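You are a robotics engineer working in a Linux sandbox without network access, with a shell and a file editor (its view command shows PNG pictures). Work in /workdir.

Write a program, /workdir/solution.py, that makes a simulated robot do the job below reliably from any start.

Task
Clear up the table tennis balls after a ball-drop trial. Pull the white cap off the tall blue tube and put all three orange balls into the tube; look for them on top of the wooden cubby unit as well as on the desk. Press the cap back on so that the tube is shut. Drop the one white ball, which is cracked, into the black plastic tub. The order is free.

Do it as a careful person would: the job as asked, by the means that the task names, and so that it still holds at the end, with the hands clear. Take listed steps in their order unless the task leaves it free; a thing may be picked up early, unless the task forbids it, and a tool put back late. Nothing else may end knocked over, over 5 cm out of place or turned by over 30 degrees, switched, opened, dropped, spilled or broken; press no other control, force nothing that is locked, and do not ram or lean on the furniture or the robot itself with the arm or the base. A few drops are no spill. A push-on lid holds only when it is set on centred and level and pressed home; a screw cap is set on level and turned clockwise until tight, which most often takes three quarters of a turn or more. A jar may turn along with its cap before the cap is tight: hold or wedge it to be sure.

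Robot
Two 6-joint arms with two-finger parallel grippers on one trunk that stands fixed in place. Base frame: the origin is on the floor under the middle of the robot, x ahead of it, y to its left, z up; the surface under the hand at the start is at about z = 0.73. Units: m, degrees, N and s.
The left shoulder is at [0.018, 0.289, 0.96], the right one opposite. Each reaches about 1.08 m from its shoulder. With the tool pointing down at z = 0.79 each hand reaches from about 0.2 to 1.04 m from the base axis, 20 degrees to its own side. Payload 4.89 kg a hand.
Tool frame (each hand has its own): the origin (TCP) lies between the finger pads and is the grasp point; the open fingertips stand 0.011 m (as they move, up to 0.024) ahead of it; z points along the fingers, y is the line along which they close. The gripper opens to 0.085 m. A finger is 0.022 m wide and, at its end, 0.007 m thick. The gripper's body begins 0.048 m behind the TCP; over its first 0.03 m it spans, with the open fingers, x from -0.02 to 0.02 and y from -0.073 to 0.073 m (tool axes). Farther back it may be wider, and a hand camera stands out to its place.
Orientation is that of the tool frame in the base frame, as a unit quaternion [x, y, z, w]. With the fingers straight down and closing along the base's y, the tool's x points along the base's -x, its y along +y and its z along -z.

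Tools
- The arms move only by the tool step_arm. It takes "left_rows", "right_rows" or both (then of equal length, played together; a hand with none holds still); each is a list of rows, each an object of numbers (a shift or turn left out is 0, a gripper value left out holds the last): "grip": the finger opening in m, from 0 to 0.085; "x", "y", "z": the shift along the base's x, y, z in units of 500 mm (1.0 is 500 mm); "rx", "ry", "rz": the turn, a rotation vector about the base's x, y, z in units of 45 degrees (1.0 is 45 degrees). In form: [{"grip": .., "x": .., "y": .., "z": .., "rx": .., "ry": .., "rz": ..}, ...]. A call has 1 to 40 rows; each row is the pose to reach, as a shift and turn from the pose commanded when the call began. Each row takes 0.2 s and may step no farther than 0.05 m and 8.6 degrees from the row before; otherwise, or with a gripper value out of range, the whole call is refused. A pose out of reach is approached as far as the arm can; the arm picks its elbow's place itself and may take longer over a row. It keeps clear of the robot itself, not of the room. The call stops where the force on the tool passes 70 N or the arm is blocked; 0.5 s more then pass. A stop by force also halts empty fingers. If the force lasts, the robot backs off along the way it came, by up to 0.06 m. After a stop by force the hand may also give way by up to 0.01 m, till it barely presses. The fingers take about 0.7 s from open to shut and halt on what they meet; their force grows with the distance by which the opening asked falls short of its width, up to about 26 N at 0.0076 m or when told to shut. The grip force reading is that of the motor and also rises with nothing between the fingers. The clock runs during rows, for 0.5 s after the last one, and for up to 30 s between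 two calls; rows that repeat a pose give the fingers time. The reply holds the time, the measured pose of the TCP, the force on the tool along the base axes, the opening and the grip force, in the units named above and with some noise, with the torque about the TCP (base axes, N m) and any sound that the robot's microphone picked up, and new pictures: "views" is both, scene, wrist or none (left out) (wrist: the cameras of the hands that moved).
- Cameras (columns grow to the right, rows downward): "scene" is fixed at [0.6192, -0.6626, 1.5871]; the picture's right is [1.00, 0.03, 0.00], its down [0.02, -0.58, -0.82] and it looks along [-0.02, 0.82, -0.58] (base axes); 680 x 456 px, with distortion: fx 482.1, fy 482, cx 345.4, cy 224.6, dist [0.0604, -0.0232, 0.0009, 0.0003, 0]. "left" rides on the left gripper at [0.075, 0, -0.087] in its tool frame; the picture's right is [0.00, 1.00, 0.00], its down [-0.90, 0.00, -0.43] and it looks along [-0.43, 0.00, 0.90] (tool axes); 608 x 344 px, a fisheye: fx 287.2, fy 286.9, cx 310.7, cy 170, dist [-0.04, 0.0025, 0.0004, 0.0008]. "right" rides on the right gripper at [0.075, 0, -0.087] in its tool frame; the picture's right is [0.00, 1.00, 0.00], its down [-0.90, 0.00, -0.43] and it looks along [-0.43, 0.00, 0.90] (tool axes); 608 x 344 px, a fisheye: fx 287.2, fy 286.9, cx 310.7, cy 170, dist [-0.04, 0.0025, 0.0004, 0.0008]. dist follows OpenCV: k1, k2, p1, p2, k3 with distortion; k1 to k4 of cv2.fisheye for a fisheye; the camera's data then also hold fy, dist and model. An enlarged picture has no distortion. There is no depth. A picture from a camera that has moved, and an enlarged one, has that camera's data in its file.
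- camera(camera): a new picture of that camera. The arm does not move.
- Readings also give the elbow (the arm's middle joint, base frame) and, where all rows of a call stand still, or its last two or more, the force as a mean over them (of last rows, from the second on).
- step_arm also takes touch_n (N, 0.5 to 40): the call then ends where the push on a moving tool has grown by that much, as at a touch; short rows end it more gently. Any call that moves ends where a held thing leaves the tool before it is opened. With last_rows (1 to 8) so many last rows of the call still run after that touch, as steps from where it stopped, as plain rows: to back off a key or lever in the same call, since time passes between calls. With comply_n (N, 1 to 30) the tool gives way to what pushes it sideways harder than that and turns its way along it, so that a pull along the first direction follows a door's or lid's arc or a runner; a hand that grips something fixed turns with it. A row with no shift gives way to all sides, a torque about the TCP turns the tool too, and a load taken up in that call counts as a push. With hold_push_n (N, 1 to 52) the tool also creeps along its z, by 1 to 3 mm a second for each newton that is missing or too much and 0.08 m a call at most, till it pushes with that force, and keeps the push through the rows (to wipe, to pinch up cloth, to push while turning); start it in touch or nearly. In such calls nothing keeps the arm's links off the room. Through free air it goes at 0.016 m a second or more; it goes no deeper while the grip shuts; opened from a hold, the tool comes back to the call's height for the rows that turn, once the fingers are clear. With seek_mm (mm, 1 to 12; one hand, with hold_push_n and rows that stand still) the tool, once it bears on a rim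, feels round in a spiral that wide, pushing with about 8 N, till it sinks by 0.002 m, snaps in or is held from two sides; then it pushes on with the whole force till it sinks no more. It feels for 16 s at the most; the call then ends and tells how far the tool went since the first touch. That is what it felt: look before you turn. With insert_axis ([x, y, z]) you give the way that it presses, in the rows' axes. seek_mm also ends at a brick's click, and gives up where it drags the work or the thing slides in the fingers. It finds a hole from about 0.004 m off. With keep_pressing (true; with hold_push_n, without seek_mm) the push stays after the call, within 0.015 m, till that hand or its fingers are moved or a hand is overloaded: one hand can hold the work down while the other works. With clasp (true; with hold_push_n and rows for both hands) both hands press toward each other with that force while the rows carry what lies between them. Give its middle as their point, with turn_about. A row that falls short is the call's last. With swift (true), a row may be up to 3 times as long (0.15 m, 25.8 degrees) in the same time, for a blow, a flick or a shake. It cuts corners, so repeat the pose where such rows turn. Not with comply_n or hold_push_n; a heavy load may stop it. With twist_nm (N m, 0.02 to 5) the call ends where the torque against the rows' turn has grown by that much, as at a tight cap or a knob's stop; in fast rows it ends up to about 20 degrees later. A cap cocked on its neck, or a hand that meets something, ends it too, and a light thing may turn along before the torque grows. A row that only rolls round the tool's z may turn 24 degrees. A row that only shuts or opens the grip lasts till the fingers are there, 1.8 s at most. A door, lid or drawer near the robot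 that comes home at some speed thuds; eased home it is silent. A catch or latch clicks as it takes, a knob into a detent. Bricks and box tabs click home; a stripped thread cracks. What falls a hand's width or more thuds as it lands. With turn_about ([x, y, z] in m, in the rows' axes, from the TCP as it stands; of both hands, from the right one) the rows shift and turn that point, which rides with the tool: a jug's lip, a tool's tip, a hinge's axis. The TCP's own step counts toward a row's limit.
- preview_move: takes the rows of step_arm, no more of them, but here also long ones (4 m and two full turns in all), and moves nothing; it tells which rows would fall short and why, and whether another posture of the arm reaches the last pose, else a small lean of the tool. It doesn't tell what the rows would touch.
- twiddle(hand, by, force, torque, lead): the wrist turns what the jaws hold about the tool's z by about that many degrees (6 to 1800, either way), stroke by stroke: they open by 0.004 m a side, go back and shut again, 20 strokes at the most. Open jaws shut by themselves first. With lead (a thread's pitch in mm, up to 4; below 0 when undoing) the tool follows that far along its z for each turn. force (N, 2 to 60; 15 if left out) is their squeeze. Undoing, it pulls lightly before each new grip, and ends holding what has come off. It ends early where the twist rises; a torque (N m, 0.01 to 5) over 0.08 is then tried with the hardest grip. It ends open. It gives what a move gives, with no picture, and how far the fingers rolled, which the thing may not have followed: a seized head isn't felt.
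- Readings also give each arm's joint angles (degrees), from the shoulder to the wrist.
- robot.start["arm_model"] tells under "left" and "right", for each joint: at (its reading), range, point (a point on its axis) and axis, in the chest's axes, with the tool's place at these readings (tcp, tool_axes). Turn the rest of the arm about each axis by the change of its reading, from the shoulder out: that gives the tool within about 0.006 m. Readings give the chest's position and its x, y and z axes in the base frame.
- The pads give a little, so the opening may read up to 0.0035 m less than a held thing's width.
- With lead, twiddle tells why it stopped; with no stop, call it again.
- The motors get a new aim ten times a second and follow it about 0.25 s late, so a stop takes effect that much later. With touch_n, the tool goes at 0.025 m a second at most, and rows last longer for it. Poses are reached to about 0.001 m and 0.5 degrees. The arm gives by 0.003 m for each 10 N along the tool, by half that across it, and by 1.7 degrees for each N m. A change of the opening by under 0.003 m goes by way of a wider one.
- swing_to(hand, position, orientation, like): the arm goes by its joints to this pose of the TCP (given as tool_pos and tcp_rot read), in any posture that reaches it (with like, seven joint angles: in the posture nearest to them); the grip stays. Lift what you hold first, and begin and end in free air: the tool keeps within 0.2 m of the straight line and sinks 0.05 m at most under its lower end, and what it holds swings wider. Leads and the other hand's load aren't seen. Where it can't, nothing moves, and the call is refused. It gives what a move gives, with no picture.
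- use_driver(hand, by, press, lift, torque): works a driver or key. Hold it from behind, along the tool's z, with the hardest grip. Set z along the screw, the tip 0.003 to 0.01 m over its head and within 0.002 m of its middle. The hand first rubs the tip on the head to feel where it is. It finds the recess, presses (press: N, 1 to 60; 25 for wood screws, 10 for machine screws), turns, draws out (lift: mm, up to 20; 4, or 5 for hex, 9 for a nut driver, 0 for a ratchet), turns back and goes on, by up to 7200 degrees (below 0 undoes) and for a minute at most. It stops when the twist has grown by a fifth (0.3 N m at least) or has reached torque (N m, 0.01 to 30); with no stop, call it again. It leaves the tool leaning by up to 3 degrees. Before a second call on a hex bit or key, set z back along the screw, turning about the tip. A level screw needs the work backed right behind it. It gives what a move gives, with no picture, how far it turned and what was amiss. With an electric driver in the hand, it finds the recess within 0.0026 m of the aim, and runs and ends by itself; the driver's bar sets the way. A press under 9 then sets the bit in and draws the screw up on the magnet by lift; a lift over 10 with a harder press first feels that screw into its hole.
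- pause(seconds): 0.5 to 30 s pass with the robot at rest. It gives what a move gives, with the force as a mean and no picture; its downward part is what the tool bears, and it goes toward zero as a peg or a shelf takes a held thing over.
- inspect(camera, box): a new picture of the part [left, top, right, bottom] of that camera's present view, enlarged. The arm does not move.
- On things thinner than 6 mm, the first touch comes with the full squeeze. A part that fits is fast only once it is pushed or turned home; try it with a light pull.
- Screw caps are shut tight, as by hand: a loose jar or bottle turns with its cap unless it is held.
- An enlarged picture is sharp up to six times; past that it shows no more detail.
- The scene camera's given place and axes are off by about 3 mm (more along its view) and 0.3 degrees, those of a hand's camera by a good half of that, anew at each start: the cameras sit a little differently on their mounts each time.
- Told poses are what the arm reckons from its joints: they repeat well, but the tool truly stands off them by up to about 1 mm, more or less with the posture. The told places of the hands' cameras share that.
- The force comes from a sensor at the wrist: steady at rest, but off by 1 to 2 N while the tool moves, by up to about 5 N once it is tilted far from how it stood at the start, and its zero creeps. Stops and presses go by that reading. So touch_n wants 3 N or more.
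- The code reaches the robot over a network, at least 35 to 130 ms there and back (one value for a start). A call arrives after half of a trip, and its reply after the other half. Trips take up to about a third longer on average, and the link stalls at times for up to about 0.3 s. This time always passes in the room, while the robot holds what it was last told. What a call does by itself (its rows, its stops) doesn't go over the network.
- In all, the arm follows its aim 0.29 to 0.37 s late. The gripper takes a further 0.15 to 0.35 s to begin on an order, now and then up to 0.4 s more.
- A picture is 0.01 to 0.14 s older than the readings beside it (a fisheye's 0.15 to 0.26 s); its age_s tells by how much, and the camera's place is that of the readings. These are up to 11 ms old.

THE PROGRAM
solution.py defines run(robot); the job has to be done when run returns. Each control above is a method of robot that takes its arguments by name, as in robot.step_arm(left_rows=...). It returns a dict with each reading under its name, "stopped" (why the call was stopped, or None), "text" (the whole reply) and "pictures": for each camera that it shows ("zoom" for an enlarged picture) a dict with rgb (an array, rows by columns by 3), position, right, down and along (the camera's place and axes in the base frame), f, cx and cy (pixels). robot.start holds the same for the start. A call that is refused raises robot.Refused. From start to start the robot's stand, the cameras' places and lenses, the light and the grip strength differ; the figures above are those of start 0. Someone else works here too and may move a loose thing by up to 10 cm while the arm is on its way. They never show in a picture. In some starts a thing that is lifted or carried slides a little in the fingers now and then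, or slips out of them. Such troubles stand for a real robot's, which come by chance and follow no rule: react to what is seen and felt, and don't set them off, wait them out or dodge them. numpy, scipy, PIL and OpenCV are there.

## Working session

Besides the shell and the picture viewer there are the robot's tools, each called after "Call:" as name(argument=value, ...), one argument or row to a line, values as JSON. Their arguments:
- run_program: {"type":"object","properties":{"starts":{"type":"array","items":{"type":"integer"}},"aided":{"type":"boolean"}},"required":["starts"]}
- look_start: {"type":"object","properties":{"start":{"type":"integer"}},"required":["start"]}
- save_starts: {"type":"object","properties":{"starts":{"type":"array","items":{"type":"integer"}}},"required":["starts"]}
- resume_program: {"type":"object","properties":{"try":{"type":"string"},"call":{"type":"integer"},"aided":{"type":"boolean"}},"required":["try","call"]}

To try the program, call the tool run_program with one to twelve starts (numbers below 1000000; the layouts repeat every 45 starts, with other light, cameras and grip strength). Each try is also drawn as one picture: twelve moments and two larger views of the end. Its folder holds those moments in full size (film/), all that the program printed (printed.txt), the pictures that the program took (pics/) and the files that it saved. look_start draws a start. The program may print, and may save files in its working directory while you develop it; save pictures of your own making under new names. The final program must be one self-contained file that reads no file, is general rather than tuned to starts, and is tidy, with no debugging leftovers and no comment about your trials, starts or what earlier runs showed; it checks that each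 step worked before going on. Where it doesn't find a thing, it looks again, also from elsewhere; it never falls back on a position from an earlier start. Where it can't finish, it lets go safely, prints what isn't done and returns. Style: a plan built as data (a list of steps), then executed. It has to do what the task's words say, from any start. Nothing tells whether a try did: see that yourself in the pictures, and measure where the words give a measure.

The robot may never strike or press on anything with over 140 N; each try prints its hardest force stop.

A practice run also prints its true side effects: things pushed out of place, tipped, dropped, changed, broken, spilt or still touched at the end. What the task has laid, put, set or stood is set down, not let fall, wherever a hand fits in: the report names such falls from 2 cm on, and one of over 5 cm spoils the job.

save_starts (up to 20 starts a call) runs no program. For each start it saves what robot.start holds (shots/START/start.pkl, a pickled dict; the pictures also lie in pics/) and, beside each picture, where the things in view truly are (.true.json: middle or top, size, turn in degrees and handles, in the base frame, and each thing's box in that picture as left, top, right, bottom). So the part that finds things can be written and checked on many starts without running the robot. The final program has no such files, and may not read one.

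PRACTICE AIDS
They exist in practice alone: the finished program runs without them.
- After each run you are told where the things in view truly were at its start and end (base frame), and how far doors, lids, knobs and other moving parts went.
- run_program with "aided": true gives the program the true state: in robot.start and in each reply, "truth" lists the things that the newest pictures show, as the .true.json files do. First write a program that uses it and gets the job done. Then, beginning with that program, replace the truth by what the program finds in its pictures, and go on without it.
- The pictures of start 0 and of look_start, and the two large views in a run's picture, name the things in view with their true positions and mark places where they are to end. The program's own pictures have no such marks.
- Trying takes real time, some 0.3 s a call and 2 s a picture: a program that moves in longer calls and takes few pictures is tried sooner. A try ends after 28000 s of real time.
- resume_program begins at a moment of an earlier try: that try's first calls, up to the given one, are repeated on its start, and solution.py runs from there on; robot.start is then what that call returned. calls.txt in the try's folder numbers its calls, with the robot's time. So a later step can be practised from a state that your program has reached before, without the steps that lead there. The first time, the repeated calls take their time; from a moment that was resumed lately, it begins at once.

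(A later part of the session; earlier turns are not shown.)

```bash
cd /workdir && sed -n 1010,1434p solution.py
```

```text
            raise Trouble(f"the {self.held} slipped out of the fingers")

    def take_stock(self):
        """After trouble: let things come to rest, and note it if the hand has lost what it held."""
        self.left.call("pause", seconds=2.0)
        if self.held and not self.left.gripping:
            self.leads[self.held] = self.if_lost + self.leads[self.held]
            self.held = None

    def let_go(self):
        self.left.grip(GRASPS[self.held].opening)
        self.held, self.if_lost = None, []

    def tall_things(self):
        """What the left hand has to keep clear of, as posts (top, radius)."""
        posts = []
        if self.tube is not None:
            posts.append((self.tube + (CAP_SEAT + CAP_H) * UP, CAP_R))
        if self.right.gripping:
            posts += [(self.right.pos - back * level(self.heading) + rise * UP, radius)
                      for back, rise, radius in ((0.01, 0.02, 0.05), (0.08, 0.1, 0.07), (0.2, 0.1, 0.08))]
        if self.tub is not None:
            posts += [(self.tub[:3] + side * level(np.degrees(self.tub[3]) + 90), 0.075)
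                      for side in (-0.04, 0.04)]
        return posts

    def surroundings(self, view, place):
        """The small things beside a place, as posts, and the tray's rim if it is in view."""
        if not on_desk(place):
            return [], None
        posts = [(ball.centre + BALL_R * UP, BALL_R) for ball in balls_in(view, "orange")
                 if ball.quality > 0.65 and on_desk(ball.centre)]
        posts += [(face, CAP_R) for face in self.leads["cap"][:1]]
        tray, on_edge = find_rim([view], TRAY, at_height(place, DESK_Z + TRAY.height), 0.126, 0.007)
        return [post for post in posts if gap(post[0], place) > 0.03], tray if on_edge > 0.5 else None

    def stance(self, place, short, opening, posts=(), tray=None):
        """The attitude with the most room for the left hand, `short` of a place."""
        bearing = self.left.bearing(place)
        if on_desk(place):
            options = [attitude(bearing + turn) for turn in sorted(range(-90, 91, 5), key=abs)]
        else:
            options = [attitude(bearing + turn, tilt, camera_over=True)
                       for tilt in (35, 45, 55) for turn in (25, 35, 15, -10, -20, 45)]
        points, posts = hand_points(opening) - short * UP, [*self.tall_things(), *posts]
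        rooms = [(min(room_for(place + rot.apply(points), posts, tray), 0.01), rot)
                 for rot in options if self.left.reaches(place - rot.apply(0.01 * UP), rot)]
        room, rot = max(rooms, key=lambda option: option[0], default=(-1, None))
        if room < -0.005:
            raise Trouble("there is no room for the hand")
        return rot

    def pick(self, name):
        """Find a ball or the cap, measure it from afar and from close by, and lift it."""
        left, grasp, lead, empty = self.left, GRASPS[name], self.search(name), []
        for _ in range(4):
            rot = self.stance(lead, 0.22, grasp.opening)
            self.travel(lead - rot.apply(0.22 * UP), rot, grasp.opening)
            view = left.look()
            place = next((place for place in self.spots(name, view, lead, 0.13)
                          if all(gap(place, other) > 0.015 for other in empty)), None)
            if place is None:
                break
            posts, tray = self.surroundings(view, place)
            rot = self.stance(place, grasp.short, grasp.opening, posts, tray)
            left.go(place - rot.apply(0.18 * UP), rot)
            if left.feel(place - rot.apply(0.06 * UP), rot, stride=0.02) > 0.01:
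                raise Trouble(f"something is in the way of the {name}")
            close = self.spots(name, left.look(), place, 0.02)
            if not close:
                empty.append(place)
            elif self.take(name, close[0], rot, tray):
                return
        raise Trouble(f"no {name} could be taken where one was expected")

    def take(self, name, place, rot, tray):
        """Close the fingers on a thing just ahead of them and lift it. Returns whether that worked."""
        left, grasp = self.left, GRASPS[name]
        left.go(place - rot.apply(0.04 * UP), rot)
        if left.feel(place - rot.apply(grasp.short * UP), rot) > 0.005:
            if grasp is BALL_GRASP and tray is not None and TRAY.inset(place, tray) > 0:
                self.roll_toward(place, tray[:3])
            return False
        left.grip(grasp.squeeze)
        if abs(left.opening - grasp.width) > 0.0045:
            left.grip(grasp.opening)
            return False
        self.held, self.if_lost = name, [place]
        left.go(left.pos + 0.05 * UP, stride=0.02)
        self.check_grip()
        return True

    def roll_toward(self, ball, goal):
        """Roll a ball that is hemmed in a little way toward a place, under the shut fingertips."""
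        left, way = self.left, unit(at_height(goal - ball, 0))
        crown = ball + (BALL_R + finger_reach(0)) * UP
        left.go(crown + 0.015 * UP)
        left.grip(0.0)
        left.go(crown + 0.005 * UP - 0.005 * way)
        left.feel(left.pos - 0.01 * UP, stride=0.002)
        left.follow([(left.pos + 0.03 * way, None)], stride=0.005, hold_push_n=3)

    def bare_place(self):
        """A place on the desk, to the left of the tube, with nothing on or beside it."""
        y = 0.0 if self.tube is None else self.tube[1]
        for near in ((0.43, y + 0.18), (0.43, y + 0.33), (0.56, y + 0.45)):
            near = at_height(near, DESK_Z)
            view = self.view_from(at_height(near, LOW + 0.04), self.left.bearing(near) / 2, 0)
            places = grid_around(near, 0.09, 0.015).reshape(-1, 3)
            places = [place for place, odd in zip(places, clutter(view, places, near))
                      if odd < 0.002 and place[1] > y + 0.15]
            if places:
                return min(places, key=partial(gap, near))
        raise Trouble("there is no bare place on the desk")

    def set_down(self):
        """Stand what the left hand holds on the desk."""
        if self.held:
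            left, grasp = self.left, GRASPS[self.held]
            place = self.bare_place() + grasp.height * UP
            self.if_lost = [place]
            rot = self.stance(place, grasp.short, grasp.opening)
            left.go(place + (grasp.short + 0.035) * UP, rot, via=[(at_height(place, LOW), rot)])
            self.check_grip()
            if left.feel(place + (grasp.short - 0.008) * UP, stride=0.003) > 0.03:
                raise Trouble(f"something is under the {self.held}")
            self.leads[self.held] = [place]
            self.let_go()
            left.go(place + 0.07 * UP)

    def hand_is_free(self):
        return not self.held

    # The white ball

    def look_into_tub(self):
        """Stand over the tub and measure its rim afresh. Returns the view."""
        for _ in range(3):
            guess = self.search("tub") if self.tub is None else self.tub
            self.travel(guess[:3] + 0.115 * UP, attitude(np.degrees(guess[3]), 15))
            view = self.left.look()
            rim, on_edge = find_rim([view], TUB, guess, 0.12, 0.012)
            self.tub = rim if on_edge > 0.45 else None
            if self.tub is not None and gap(rim, guess) < 0.03:
                return view
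        raise Trouble("the tub is not where it was seen")

    def drop_white_ball(self):
        left = self.left
        if not self.held:
            self.pick("white ball")
        self.look_into_tub()
        heading = np.degrees(self.tub[3])
        mouth = self.tub[:3] + 0.01 * level(heading)
        left.go(mouth + 0.04 * UP, attitude(heading))
        rim, on_edge = find_rim([left.look()], TUB, self.tub, 0.024, 0.012)
        if on_edge < 0.35 or gap(rim, self.tub) > 0.015:
            raise Trouble("the tub is not under the hand")
        if left.feel(mouth - 0.05 * UP, stride=0.01) > 0.03:
            raise Trouble("the hand does not go into the tub")
        self.let_go()

    def white_ball_is_in_tub(self):
        if self.held:
            return False
        view = self.look_into_tub()
        floor = self.tub[:3] - (TUB.height - BALL_R - 0.004) * UP
        return any(TUB.inset(ball.centre, self.tub) > 0
                   for ball in balls_near(view, "white", floor, 0.09, 0.6))

    # The tube

    def approach(self, foot):
        """A heading and a posture for the right hand, and its poses from above the tube to round it."""
        for turn, posture in ((8, Arm.LEVEL_OUTWARD), (62, Arm.LEVEL_ACROSS), (72, Arm.LEVEL_ACROSS)):
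            heading = self.right.bearing(foot) + turn
            poses = [(foot - back * level(heading) + z * UP, attitude(heading, tilt, camera_over=True))
                     for back, z, tilt in ((0.10, 0.255, 65), (0.085, 0.16, 90),
                                           (0.075, TUBE_GRASP, 90), (0.0, TUBE_GRASP, 90))]
            angles = [self.right.solve(*pose, posture, margin=4) for pose in poses]
            if all(joints is not None and joints[5] * np.sign(posture[5]) > 15 for joints in angles):
                return heading, posture, poses      # the wrist stays bent the same way throughout
        raise Trouble("the right hand cannot reach the tube")

    def sight_tube(self, view, near, leeway):
        """Measure the tube afresh; it is trouble if it stands farther than `leeway` from a place."""
        self.tube = find_tube([view], near)
        self.leads["tube"] = [] if self.tube is None else [self.tube]
        if self.tube is None or gap(self.tube, near) > leeway:
            raise Trouble("the tube is not where it was seen")
        return self.tube

    def hold_tube(self):
        right = self.right
        self.release_tube()
        foot = self.search("tube")
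        foot = self.sight_tube(self.view_from(at_height(foot, HIGH) + BESIDE_TUBE, -20, 0), foot, 0.15)
        self.heading, posture, (above, between, before, (_, rot)) = self.approach(foot)
        right.swing(*above, posture)
        self.sight_tube(right.look(), foot, 0.015)
        self.way_out = [between, above]
        right.go(*before, via=[between])
        grasp = self.sight_tube(right.look(), foot, 0.015) + TUBE_GRASP * UP
        self.way_out.insert(0, before)
        right.go(grasp, rot, via=[(grasp - 0.055 * level(self.heading), rot)], stride=0.012)
        if measure_cap_from_side(right.look(), self.tube + CAP_SEAT * UP) is None:
            raise Trouble("the tube is not between the fingers")
        right.grip(TUBE_SQUEEZE)
        self.tube = at_height(right.pos, DESK_Z)

    def tube_is_held(self):
        return self.right.gripping

    def open_right_hand(self):
        """Ease off first, so that the light tube settles between the fingers."""
        if self.right.gripping:
            self.right.grip(2 * TUBE_R + 0.006)
        self.right.grip(OPEN)

    def release_tube(self):
        if self.way_out:
            self.open_right_hand()
            self.right.go(*self.way_out[-1], via=self.way_out[:-1], stride=0.02)
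            self.way_out = []

    def tube_stands_free(self):
        return not self.way_out and find_tube([self.right.look()], self.tube) is not None

    def over_tube(self):
        """The left hand's attitude over the tube, with its camera clear of the right hand."""
        return attitude(self.heading - 90)

    def put_ball_in_tube(self):
        left, rot = self.left, self.over_tube()
        if not self.held:
            self.pick("orange ball")
        self.travel(at_height(self.tube, LOW), rot)
        ball = measure_ball(left.look(), "orange", left.pos - BALL_GRASP.short * UP, reach=12)
        offset = at_height(ball.centre - left.pos, 0) if ball.quality > 0.45 else 0
        release = self.tube - offset + (TUBE_H + finger_reach(left.opening) + 0.003) * UP
        left.go(release + 0.02 * UP, rot)
        if left.feel(release) > 0.008:
            raise Trouble("the ball does not go into the tube")
        self.let_go()

    def tube_holds(self, count):
        """Look down the tube and count the balls in it."""
        if self.held:
            return False
        self.travel(at_height(self.tube, LOW) + CAMERA_MOUNT[0] * level(self.heading - 90), self.over_tube())
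        return count_in_tube(self.left.look(), self.tube) >= count

    # The cap

    def pull_cap(self):
        left, rot = self.left, self.over_tube()
        edge = self.tube + CAP_SEAT * UP
        face = edge + CAP_H * UP
        self.travel(face + 0.07 * UP, rot, OPEN)
        face = np.mean([face, *find_caps(left.look(), face, 0.012)[:1]], axis=0)
        from_side = measure_cap_from_side(self.right.look(), edge)
        left.go(face + CAP_GRASP.short * UP, rot, via=[(face + 0.035 * UP, rot)], stride=0.015)
        left.grip(CAP_GRASP.squeeze)
        if not left.gripping:
            raise Trouble("the fingers missed the cap")
        start = left.pos
        self.seat = self.seat or (start, edge if from_side is None else from_side[0])
        left.follow([(start + 0.035 * UP, rot)], stride=0.004)
        if self.tube_is_open():
            self.held, self.if_lost = "cap", []
            return self.check_grip()
        if left.gripping:
            left.feel(start)
        left.grip(OPEN)
        raise Trouble("the cap did not come off")

    def tube_is_open(self):
        return TUBE_H - 0.002 < blue_height(self.right.look(), self.tube) < TUBE_H + 0.019

    def put_cap_aside(self):
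        if not self.held and not self.tube_is_open():
            self.pull_cap()
        self.set_down()

    def cap_is_aside(self):
        return not self.held and self.tube_is_open()

    def turn_cap_over(self):
        """Leave the cap lying on the tube's rim, turn it over with the right hand and take it back."""
        right, hold = self.right, (self.right.pos, self.right.rot)
        self.let_go()
        self.travel(at_height(self.tube, HIGH) + BESIDE_TUBE, attitude(0))
        middle = self.tube + (TUBE_H + CAP_H / 2) * UP
        above, rot = middle + 0.08 * UP, attitude(self.heading, 78, camera_over=True)
        try:
            self.open_right_hand()
            right.go(middle, rot, stride=0.01)
            right.grip(CAP_GRASP.squeeze)
            right.go(above, Rotation.from_rotvec(np.pi * level(self.heading)) * rot, via=[(above, rot)])
            right.go(middle + 0.015 * UP)
            right.feel(middle - 0.006 * UP, stride=0.002)
        finally:
            right.grip(OPEN)
            right.go(*hold, via=[(above, None), (above, rot)], stride=0.02)
            right.grip(TUBE_SQUEEZE)
        self.pull_cap()

    def centre_cap(self):
        """Hold the cap level and centred just over the tube, as the right camera sees it.

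        Returns where the TCP will be with the cap home.
        """
        left, (seat, edge), rot = self.left, self.seat, self.over_tube()
        hover, ahead = 0.02 * UP, level(self.heading)
        self.travel(seat + hover + 0.01 * UP, rot)
        expected = edge + hover + 0.005 * UP
        for _ in range(6):
            view = self.right.look()
            view.hide_fingers(left.pos, left.rot, left.opening)
            seen = measure_cap_from_side(view, expected)
            if seen is None:
                break
            expected = edge + hover
            offset, lean = seen[0] - expected, seen[1]
            offset += (left.pos - seat - offset) @ ahead * ahead    # the fingers centre it in depth
            leaning = np.linalg.norm(lean) > np.radians(3)
            if not leaning and np.linalg.norm(offset[:2]) < 0.0007 and abs(offset[2]) < 0.005:
                return left.pos - hover - offset[2] * UP
            rot = Rotation.from_rotvec(-lean * leaning) * rot
            left.go(left.pos - offset, rot)
        return at_height(left.pos, seat[2])

    def press_cap_on(self):
        left = self.left
        if not self.held and self.tube_is_open():
            self.pick("cap")
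        elif not self.held:
            self.pull_cap()
        home = self.centre_cap()
        left.heard = ""
        if left.feel(home - 0.004 * UP, stride=0.002) > 0.009:
            left.play([{}] * 4, hold_push_n=12, seek_mm=4)
        left.play([{}] * 8, hold_push_n=18)
        self.snapped = "snap" in left.heard
        if not self.snapped and left.pos[2] > home[2] + 0.005:
            self.turn_cap_over()
            raise Trouble("the cap only lay on the rim, and has been turned over")
        if not self.snapped:
            left.go(home + 0.025 * UP, stride=0.005)
            raise Trouble("the cap did not snap on")
        self.let_go()
        left.go(at_height(home, LOW + 0.04))

    def tube_is_shut(self):
        """Whether the cap has snapped on, and sits level and as low as it sat at first."""
        if self.held or not self.snapped:
            return False
        seen = measure_cap_from_side(self.right.look(), self.seat[1])
        return (seen is not None and np.linalg.norm(seen[0] - self.seat[1]) < 0.003
                and np.linalg.norm(seen[1]) < np.radians(5))

    def stand_clear(self):
        self.travel(np.array(VIEWPOINTS[0][0]), attitude(0))

    def left_hand_is_clear(self):
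        return not self.held and self.left.pos[2] > HIGH


# ---------------------------------------------------------------------------
# The plan
# ---------------------------------------------------------------------------

@dataclass
class Step:
    name: str
    action: Callable
    check: Callable         # whether the step's aim is reached
    needs: str = None       # a step that has to be done before
    tries: int = 4


PLAN = [
    Step("look over the desk and the cubby unit", Job.survey, Job.tube_and_tub_are_found, tries=2),
    Step("drop the white ball into the tub", Job.drop_white_ball, Job.white_ball_is_in_tub, tries=6),
    Step("hold the tube", Job.hold_tube, Job.tube_is_held),
    Step("pull the cap off", Job.pull_cap, Job.tube_is_open, needs="hold the tube"),
    Step("stand the cap on the desk", Job.put_cap_aside, Job.cap_is_aside, needs="pull the cap off"),
    *[Step(f"put the {which} orange ball into the tube", Job.put_ball_in_tube,
           partial(Job.tube_holds, count=count), needs="stand the cap on the desk", tries=6)
      for count, which in enumerate(("first", "second", "third"), 1)],
    Step("press the cap back on", Job.press_cap_on, Job.tube_is_shut, needs="pull the cap off", tries=8),
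    Step("take the left hand away", Job.stand_clear, Job.left_hand_is_clear, tries=2),
    Step("let go of the tube", Job.release_tube, Job.tube_stands_free, tries=2),
]
SET_DOWN = Step("set down what the hand still holds", Job.set_down, Job.hand_is_free, tries=3)


def attempt(job, part, purpose):
    """Run an action or a check. Returns its result, or None after trouble."""
    try:
        return part(job)
    except Trouble as trouble:
        print(f"Trying to {purpose}: {trouble}")
        job.take_stock()
        return None


def carry_out(job, step):
    """Try a step till its check holds. Returns whether it is done."""
    for _ in range(step.tries):
        attempt(job, step.action, step.name)
        if attempt(job, step.check, step.name):
            return True
    return False


def run(robot):
    job, done = Job(robot), []
    for step in PLAN:
        if step.needs in (None, *done) and carry_out(job, step):
            done.append(step.name)
        elif job.held:
            carry_out(job, SET_DOWN)
    undone = [step.name for step in PLAN if step.name not in done]
    print("Not done: " + "; ".join(undone) if undone else "The job is done.")
```

View /workdir/dev/v026.png

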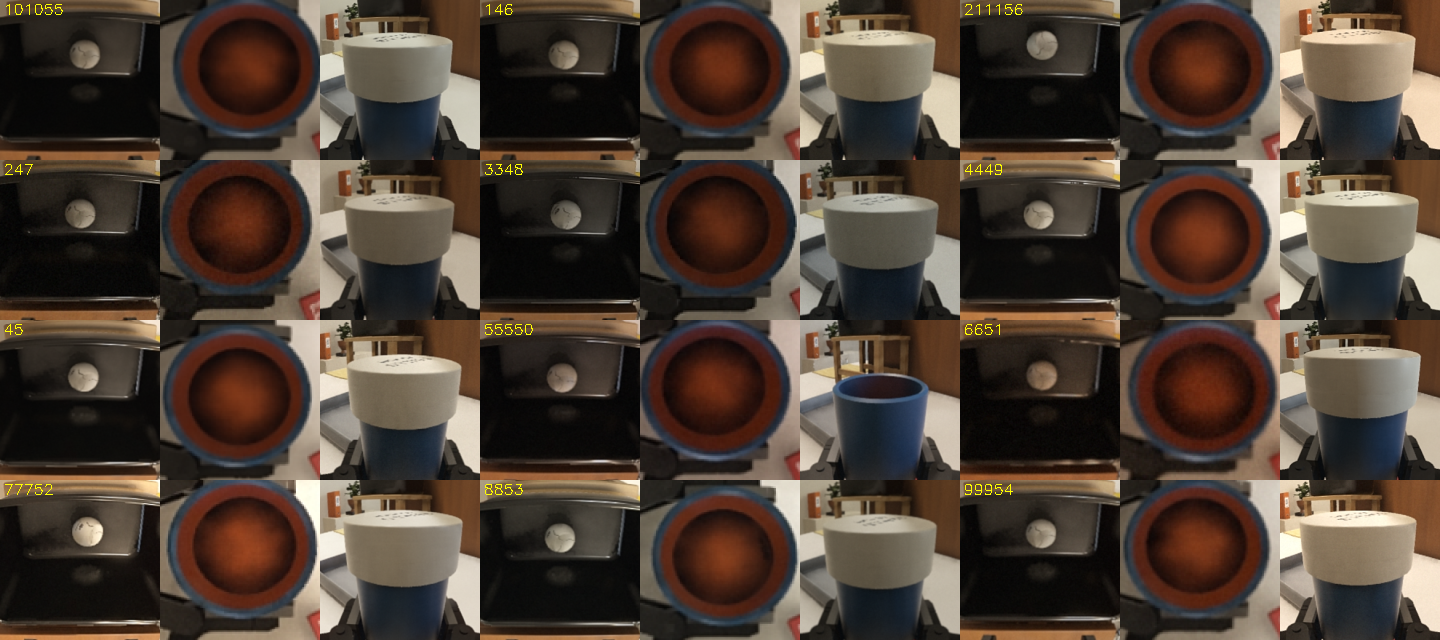

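```bash
cd /workdir && cat dev/inj.py dev/mkinj.sh dev/scen.txt dev/build.py dev/log.py dev/wrap.py dev/common.py dev/lib.py; for s in 45 6651 101055; do echo $s; awk '{printf "%s ", substr($4,1,1)}' runs/026_start$s/calls.txt; echo; ls runs/026_start$s/pics | grep png | tr '\n' ' '; echo; done
```

```text
# dev: fault injection. SCEN maps a practice start to a list of faults.
_run2=run
def _tr(job,name):
    return [np.array(t['centre']) for t in job.left.robot.truth if t['name']==name]
def _put(job,place,name):
    left,g=job.left,GRASPS[name]; place=np.array(place,float)
    rot=job.stance(place,g.short,g.opening) if job.put_turn is None else attitude(left.bearing(place)+job.put_turn)
    ahead=rot.apply(UP); p=place-g.short*ahead
    job.travel(p+0.05*UP,rot); left.feel(p-0.006*UP,stride=0.003); job.let_go(); left.go(p-0.07*ahead)
def move_ball(name,which,delta,turn=None):
    def f(job):
        keep={k:list(v) for k,v in job.leads.items()}
        src=keep[name][which]; job.leads[name]=[src]; job.pick(name); job.put_turn=turn
        _put(job,job.if_lost[0]+np.array(delta),name); job.leads=keep
        job.travel(np.array((0.5,0.35,1.2)),attitude(-25,15))
    return f
def move_tube(delta):
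    def f(job):
        left=job.left; rot=attitude(left.bearing(job.tube)); face=job.tube+(CAP_SEAT+CAP_H)*UP
        job.travel(face+0.07*UP,rot,OPEN); face=find_caps(left.look(),face,0.012)[0]
        left.go(face+0.001*UP,rot,stride=0.015); left.grip(0.04); p=left.pos
        left.go(p+0.015*UP,stride=0.01); left.go(p+0.015*UP+delta,stride=0.02); left.feel(p+delta-0.003*UP,stride=0.003); left.grip(OPEN)
        left.go(left.pos+0.1*UP); job.travel(np.array((0.5,0.35,1.2)),attitude(-25,15))
    return f
def move_tray(delta):
    def f(job):
        left=job.left; w=job.leads['white ball'][0]; c=np.array([w[0]-0.036,w[1]+0.067,0.762])
        p=c+[0,0.098,0.008]; rot=attitude(0)
        job.travel(p+0.06*UP,rot,0.03); left.go(p,stride=0.01); left.grip(0.0); left.go(p+delta,stride=0.004); left.grip(0.03); left.go(left.pos+0.1*UP)
        job.travel(np.array((0.5,0.35,1.2)),attitude(-25,15))
    return f
def forget(*names):
    def f(job):
        for n in names:
            job.leads[n]=[]
            if n=='tub': job.tub=None
    return f
def wrong(name,delta):
    def f(job):
        if name=='tub': job.tub=job.tub+np.r_[delta,0]
        else: job.leads[name][0]=job.leads[name][0]+delta
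    return f
def slip(stage,height):
    """the next go() called from `stage` while holding loses the thing `height` along its way"""
    def f(job):
        left=job.left; go=left.go
        def g(pos,rot=None,via=(),stride=0.04):
            st=[x.function for x in _in.stack(0)[1:4]]
            if job.held and stage in st[:3]:
                del left.go
                first=np.array(via[0][0] if via else pos); d=first-left.pos
                go(left.pos+d/max(np.linalg.norm(d),1e-6)*min(height,np.linalg.norm(d)),stride=stride); dev('!! SLIP',job.held,left.pos)
                left.play([{'grip':min(OPEN,left.opening+0.012)}]); left.play([{}]*4)
                go(pos,rot,via,stride); left.play([{'grip':left.asked}]); return
            go(pos,rot,via,stride)
        left.go=g
    return f
def far_error(delta):
    def f(job):
        spot=job.spots
        def g(*a):
            del job.spots; return [p+delta for p in spot(*a)]
        job.spots=g
    return f
def cap_error(delta):
    def f(job):
        cc=job.centre_cap
        def g():
            del job.centre_cap; home=cc(); job.left.go(job.left.pos+delta); return home+delta
        job.centre_cap=g
    return f
def flip(job):
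    job.pick('cap'); home=job.centre_cap(); job.left.go(home+0.006*UP,stride=0.003); job.turn_cap_over(); job.set_down()
A=np.array
exec(_SCEN_SRC)
def run(robot):
    p=robot.start['pictures']
    n=_STARTS[tuple(round(float(x),4) for x in p['scene']['position'])+(round(p['left']['f'],1),)]
    todo=list(SCEN.get(n,[]))
    def before(job,step):
        for item in list(todo):
            if item[0] in step.name:
                todo.remove(item); dev('!! inject at',item[0]); item[1](job); dev('!! injected')
    globals()['before_step']=before
    _run2(robot)
cd /workdir; python3 -c "
open('dev/scen.py','w').write('_SCEN_SRC=%r\n'%open('dev/scen.txt').read())"; python3 dev/build.py log.py wrap.py startmap.py scen.py inj.py
SCEN={
21:[('stand the cap',slip('bare_place',0.01))],
26:[('press',slip('centre_cap',0.03))],
27:[('press',flip)],
28:[('press',flip)],
29:[('press',flip)],
17:[('hold the tube',move_tube(A([-0.04,-0.02,0]))),('press',flip)],
}
import sys
parts=[open(f'/workdir/src/{n}.py').read().strip('\n') for n in('a_head','b1_view','b2_things','b3_things','c_arm','d_job')]
s='\n\n\n'.join(parts)+'\n'
for f in sys.argv[1:]: s+='\n\n'+open('/workdir/dev/'+f).read()
open('/workdir/solution.py','w').write(s)
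compile(s,'solution.py','exec'); print(len(s.splitlines()),'lines')
import pickle as _pk, time as _time
np.set_printoptions(precision=4,suppress=True,linewidth=200)
_log=open('log.txt','w')
def dev(*a):
    _log.write(' '.join(map(str,a))+'\n'); _log.flush()
class Logged:
    """dev wrapper: saves pictures with truth and prints calls"""
    def __init__(s,r):
        s.r=r; s.start=r.start; s.Refused=r.Refused; s.n=0; s.truth=r.start.get('truth'); s.tag=''; s.state={k:v for k,v in r.start.items() if k!='pictures'}; s.prev={}
    def __getattr__(s,name):
        def call(**kw):
            rep=getattr(s.r,name)(**kw); s.n+=1
            s.state.update({k:v for k,v in rep.items() if k!='pictures'})
            if rep.get('truth'):
                s.truth=rep['truth']
            if rep.get('pictures'):
                d=dict(s.state); d['pictures']=rep['pictures']; d.pop('arm_model',None)
                _pk.dump(d,open('rep_%03d_%s_%s.pkl'%(s.n,s.tag,'+'.join(rep['pictures'])),'wb'))
                if rep.get('truth'):
                    k={}; out=[]
                    for t in rep['truth']:
                        nm={'table tennis ball':'O','cracked ball':'W','ball tube':'tube','ball tube cap':'cap','plastic tub':'tub','ball tray':'tray'}.get(t['name'])
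                        if not nm: continue
                        k[nm]=k.get(nm,0)+1; key=nm+(str(k[nm]) if nm=='O' else ''); v=(tuple(t['centre']),t['tilt'] if nm in('cap','tube','tub') else 0)
                        if s.prev.get(key)!=v: out.append('%s=%s%s'%(key,list(v[0]),' tilt %d'%v[1] if v[1] else '')); s.prev[key]=v
                    if out: dev('   #%d truth'%s.n,' '.join(out))
            if 'clock' in rep and name not in('camera','pause') or 'heard' in rep['text']:
                h=kw.get('hand') or ('left' if 'left_rows' in kw else 'right' if 'right_rows' in kw else 'left')
                extra='|'.join(x for x in rep['text'].split('\n') if x and not x.startswith(('left_','right_','chest','clock','left joints','right joints','stopped')))
                dev('   #%d %s %s %s t%.0f p%s F%s o%.4f g%.0f q6 %.0f %s %s'%(s.n,s.tag,name[:4],h[0],rep['clock'],rep[h+'_tool_pos'],rep[h+'_contact_force'],rep[h+'_opening'],rep[h+'_gripper_force'],rep[h+'_joint angles'][6],('STOP '+rep['stopped'][:110]) if rep['stopped'] else '',extra[:250]))
            return rep
        return call
# dev wrapper: logs the perception results
import inspect as _in
_run=run
def _short(v):
    if isinstance(v,Ball): return 'Ball(%s q%.2f)'%(v.centre,v.quality)
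    if isinstance(v,Rotation): return 'att%s'%(v*Rotation.from_quat([0,1,0,0]).inv()).as_euler('ZYX',degrees=True).round()
    if isinstance(v,(list,tuple)): return '['+', '.join(_short(x) for x in v[:5])+']'
    if isinstance(v,(float,np.floating)): return '%.4f'%v
    return str(v)
def _spy(owner,name):
    f=owner[name] if isinstance(owner,dict) else getattr(owner,name)
    def g(*a,**k):
        t=_time.process_time(); r=f(*a,**k)
        if name!='measure_ball' or 'reach' in k: dev('      %s -> %s (%.1fs)'%(name,_short(r),_time.process_time()-t))
        return r
    if isinstance(owner,dict): owner[name]=g
    else: setattr(owner,name,g)
def run(robot):
    robot=Logged(robot); G=globals()
    for n in('find_tube','find_rim','find_caps','find_balls','balls_near','count_in_tube','measure_cap_from_side','blue_height','measure_ball'): _spy(G,n)
    for n in('stance','bare_place'): _spy(Job,n)
    look=Arm.look
    def tagged(self):
        robot.tag='-'.join(f.function for f in _in.stack(0)[1:3][::-1]).replace('_','').replace('<lambda>','').replace('<genexpr>',''); return look(self)
    Arm.look=tagged
    def both(*a):
        import builtins; builtins.print(*[str(x)[:200] for x in a]); dev('!!',*a)
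    G['print']=both
    co=carry_out
    def spy_step(job,step):
        dev('==',step.name); G.get('before_step',lambda *a:0)(job,step); return co(job,step)
    G['carry_out']=spy_step
    _run(robot)
import pickle,glob,sys,os,time
for _f in sorted(glob.glob('/workdir/src/[abc]*.py')): exec(compile(open(_f).read(),_f,'exec'))
np.set_printoptions(precision=2,suppress=True,linewidth=200)
def load(f): return pickle.load(open(f,'rb'))
def mkview(d,cam,err=CAMERA_MOUNT):
    hand=None if cam=='scene' else (np.array(d[cam+'_tool_pos']),Rotation.from_quat(d[cam+'_tcp_rot']),d[cam+'_opening'])
    return View(d['pictures'][cam],hand,err)
def tru(d,name): return [np.array(t['centre']) for t in d['truth'] if t['name']==name]
def draw(v,outlines,mask=False,Z=1):
    im=v.rgb[:,:,::-1].astype(np.uint8).copy()
    if mask: im[v.clear==0]=im[v.clear==0]//2+np.array([0,60,0],np.uint8)
    im=cv2.resize(im,None,fx=Z,fy=Z,interpolation=cv2.INTER_CUBIC)
    for o in outlines:
        p,n=v.trace(o)
        for a,b in zip(p,n):
            a=(a+.5)*Z-.5
            if np.abs(a).max()<5000: cv2.line(im,tuple(a.round().astype(int)),tuple((a+3*b).round().astype(int)),(0,255,0),1); cv2.circle(im,tuple(a.round().astype(int)),1,(255,0,255),-1)
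    return im
def mont(ims,f='/workdir/dev/m1.png',cols=3):
    h=max(i.shape[0] for i in ims); w=max(i.shape[1] for i in ims)
    ims=[np.pad(i,((0,h-i.shape[0]),(0,w-i.shape[1]),(0,0))) for i in ims]
    while len(ims)%cols: ims.append(ims[0]*0)
    cv2.imwrite(f,np.vstack([np.hstack(ims[i:i+cols]) for i in range(0,len(ims),cols)]))
RUNS=sorted(glob.glob('/workdir/runs/00[56]_start*'))
def start_of(run): return int(run.split('start')[-1])
RUNS9=sorted(glob.glob('/workdir/runs/009_start*'))
def rep(run,tag,i=0): return load(sorted(glob.glob(run+f'/rep_*_{tag}.pkl'))[i])
def vw(run,tag,i=0): return mkview(rep(run,tag,i),tag.split('_')[1])
MOUNT=pickle.load(open('/workdir/dev/mounts.pkl','rb'))
def vw(run,tag,i=0): c=tag.split('_')[1]; return mkview(rep(run,tag,i),c,MOUNT[run][c])
import pickle, numpy as np, cv2
from scipy.spatial.transform import Rotation as Rot
np.set_printoptions(precision=4,suppress=True,linewidth=160)
def frame(heading,tilt=0,cam_far=False):
    r=Rot.from_euler('z',heading,degrees=True)*Rot.from_euler('y',-tilt,degrees=True)*Rot.from_quat([0,1,0,0])
    return r*Rot.from_euler('z',180,degrees=True) if cam_far else r
class Bot:
    def __init__(s,robot):
        s.r=robot; s.last=dict(robot.start); s.n=0; s.truth=robot.start.get('truth')
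    def take(s,rep,tag=''):
        s.last.update({k:v for k,v in rep.items() if k!='pictures'})
        if rep.get('truth'): s.truth=rep['truth']
        if rep.get('pictures'):
            s.n+=1; pickle.dump(rep,open(f'rep_{s.n:03d}_{tag}.pkl','wb'))
        return rep
    def pose(s,h): return np.array(s.last[h+'_tool_pos']),Rot.from_quat(s.last[h+'_tcp_rot'])
    def say(s,h,tag):
        l=s.last; print(tag,h,'t',l['clock'],'p',l[h+'_tool_pos'],'F',l[h+'_contact_force'],'M',l[h+'_moment'],'open',l[h+'_opening'],l[h+'_gripper_force'],'q',l[h+'_joint angles'],'stop',l['stopped'], '|'.join(x for x in l['text'].split('\n') if not x.startswith(('left_','right_','chest','clock'))))
    def move(s,h,pos=None,rot=None,grip=None,step=0.04,turn=8,tag='',**kw):
        p,r=s.pose(h); d=np.zeros(3) if pos is None else np.array(pos)-p
        w=np.zeros(3) if rot is None else (rot*r.inv()).as_rotvec(degrees=True)
        n=max(1,int(np.ceil(max(np.linalg.norm(d)/step,np.linalg.norm(w)/turn))))
        rows=[]
        for i in range(1,n+1):
            row=dict(zip(('x','y','z','rx','ry','rz'),map(float,np.r_[d/0.5,w/45]*i/n)))
            if grip is not None: row['grip']=grip
            rows.append(row)
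        rep=s.take(s.r.step_arm(**{h+'_rows':rows},**kw),tag); s.say(h,tag); return rep
    def grip(s,h,g,tag='grip'):
        rep=s.take(s.r.step_arm(**{h+'_rows':[{'grip':g}]})); s.say(h,tag); return rep
    def look(s,cam,tag=''):
        return s.take(s.r.camera(camera=cam),tag+'_'+cam)
    def thing(s,name):
        return [t for t in s.truth if t['name']==name]
45
s s p c s p c s p c s s p c s s p c s s s s s p c s p c s s s p c s s p c s p c s p c s p c s s p c p c s s s p c p c s p c s s s s p c s s s p c s s p c s s s s s p c s s s s p c s p c s s p c s s s s s p c s s s s p c s p c s s p c s s s s s p c s s s s p c p c s s p c s s p c s s s s s p c s p c s s s s s p c s s s s p c 
000_left.png 000_right.png 000_scene.png 005_left.png 008_left.png 012_left.png 017_left.png 023_left.png 032_left.png 035_left.png 041_left.png 046_left.png 050_right.png 053_right.png 057_right.png 062_left.png 064_right.png 070_right.png 072_right.png 076_left.png 083_right.png 089_left.png 095_left.png 103_left.png 110_left.png 113_left.png 118_left.png 126_left.png 132_left.png 136_left.png 141_left.png 149_left.png 155_left.png 157_right.png 162_left.png 167_left.png 175_right.png 178_right.png 186_right.png 193_right.png 
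6651
s s p c s p c s p c s s p c s s p c s s s s s p c s p c s p c s p c s p c c s p c s p c s s s p c s s p c s p c s p c s p c s s p c p c s s s p c p c s p c s s s s p c s s s p c s s p c s s s s s p c s s s s p c s p c s s p c s s s s s p c s s s s p c s p c s s p c s s s s s p c s s s s p c p c s s p c s s p c s s s s s p c s p c s s s s s p c s s s s p c 
000_left.png 000_right.png 000_scene.png 005_left.png 008_left.png 012_left.png 017_left.png 023_left.png 032_left.png 036_left.png 040_left.png 043_left.png 047_left.png 048_scene.png 051_left.png 055_left.png 061_left.png 066_left.png 070_right.png 073_right.png 077_right.png 082_left.png 084_right.png 090_right.png 092_right.png 096_left.png 103_right.png 109_left.png 114_left.png 122_left.png 129_left.png 132_left.png 137_left.png 145_left.png 151_left.png 155_left.png 159_left.png 168_left.png 174_left.png 176_right.png 181_left.png 185_left.png 193_right.png 196_right.png 204_right.png 211_right.png 
101055
s s p c s p c s p c s s p c s s p c s s s s s p c s p c s s s p c s s p c s p c s p c s p c s s p c p c s s s p c p c s p c s s s s p c s s s p c s s p c s s s s s p c s s s s p c s p c s s p c s s s s s p c s s s s p c s p c s s p c s s s s s p c s s s s p c p c s s p c s s p c s s s s s p c s p c s p c s p c s p c s s s s s p c s s s s p c 
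000_left.png 000_right.png 000_scene.png 005_left.png 008_left.png 012_left.png 017_left.png 023_left.png 032_left.png 035_left.png 041_left.png 046_left.png 050_right.png 053_right.png 057_right.png 062_left.png 064_right.png 070_right.png 072_right.png 076_left.png 084_right.png 090_left.png 095_left.png 103_left.png 110_left.png 113_left.png 118_left.png 127_left.png 133_left.png 137_left.png 142_left.png 150_left.png 156_left.png 158_right.png 163_left.png 168_left.png 176_right.png 179_right.png 182_right.png 185_right.png 188_right.png 196_right.png 203_right.png 
```

```bash
cd /workdir && python3 - <<'E'
import cv2,numpy as np
fs=[('6651',x) for x in ['017_left','023_left','032_left','036_left','040_left','051_left']]+[('101055',x) for x in ['168_left','176_right','179_right','182_right','185_right','188_right']]
ims=[]
for s,f in fs:
    im=cv2.imread(f'runs/026_start{s}/pics/'+f+'.png'); cv2.putText(im,s+' '+f,(3,14),0,0.5,(0,255,255),1); ims.append(im)
cv2.imwrite('dev/t1.png',np.vstack([np.hstack(ims[i:i+3]) for i in range(0,12,3)]))
E
cat runs/026_start6651/pics/032_left.json; grep -n "left the tool\|SLIP\|!!" runs/023_start8/log.txt | head
```

```text
{"position": [0.7608, 0.2156, 1.1738], "right": [-0.0076, 1.0, 0.0023], "down": [0.7611, 0.0044, 0.6485], "along": [0.6485, 0.0067, -0.7611], "f": 287.2, "cx": 310.7, "cy": 170.0, "fy": 286.9, "dist": [-0.04, 0.0025, 0.0004, 0.0008], "model": "fisheye", "age_s": 0.201}38:!! inject at hold the tube
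50:!! injected
81:!! inject at first
82:!! injected
98:!! SLIP orange ball [0.5691 0.0846 0.796 ]
103:!! Trying to put the first orange ball into the tube: the orange ball slipped out of the fingers
189:   #176 presscapon-pick step l t274 p[0.4336, -0.0133, 0.9299] F[0.1, -0.1, -0.1] o0.0403 g0 q6 12 STOP stopped in row 10 (left hand): the held thing left the tool; the commanded pose is now the measured one heard: thud
190:!! Trying to press the cap back on: the left hand stopped in row 10 (left hand): the held thing left the tool; the commanded pose is now the measured one
224:!! The job is done.
```

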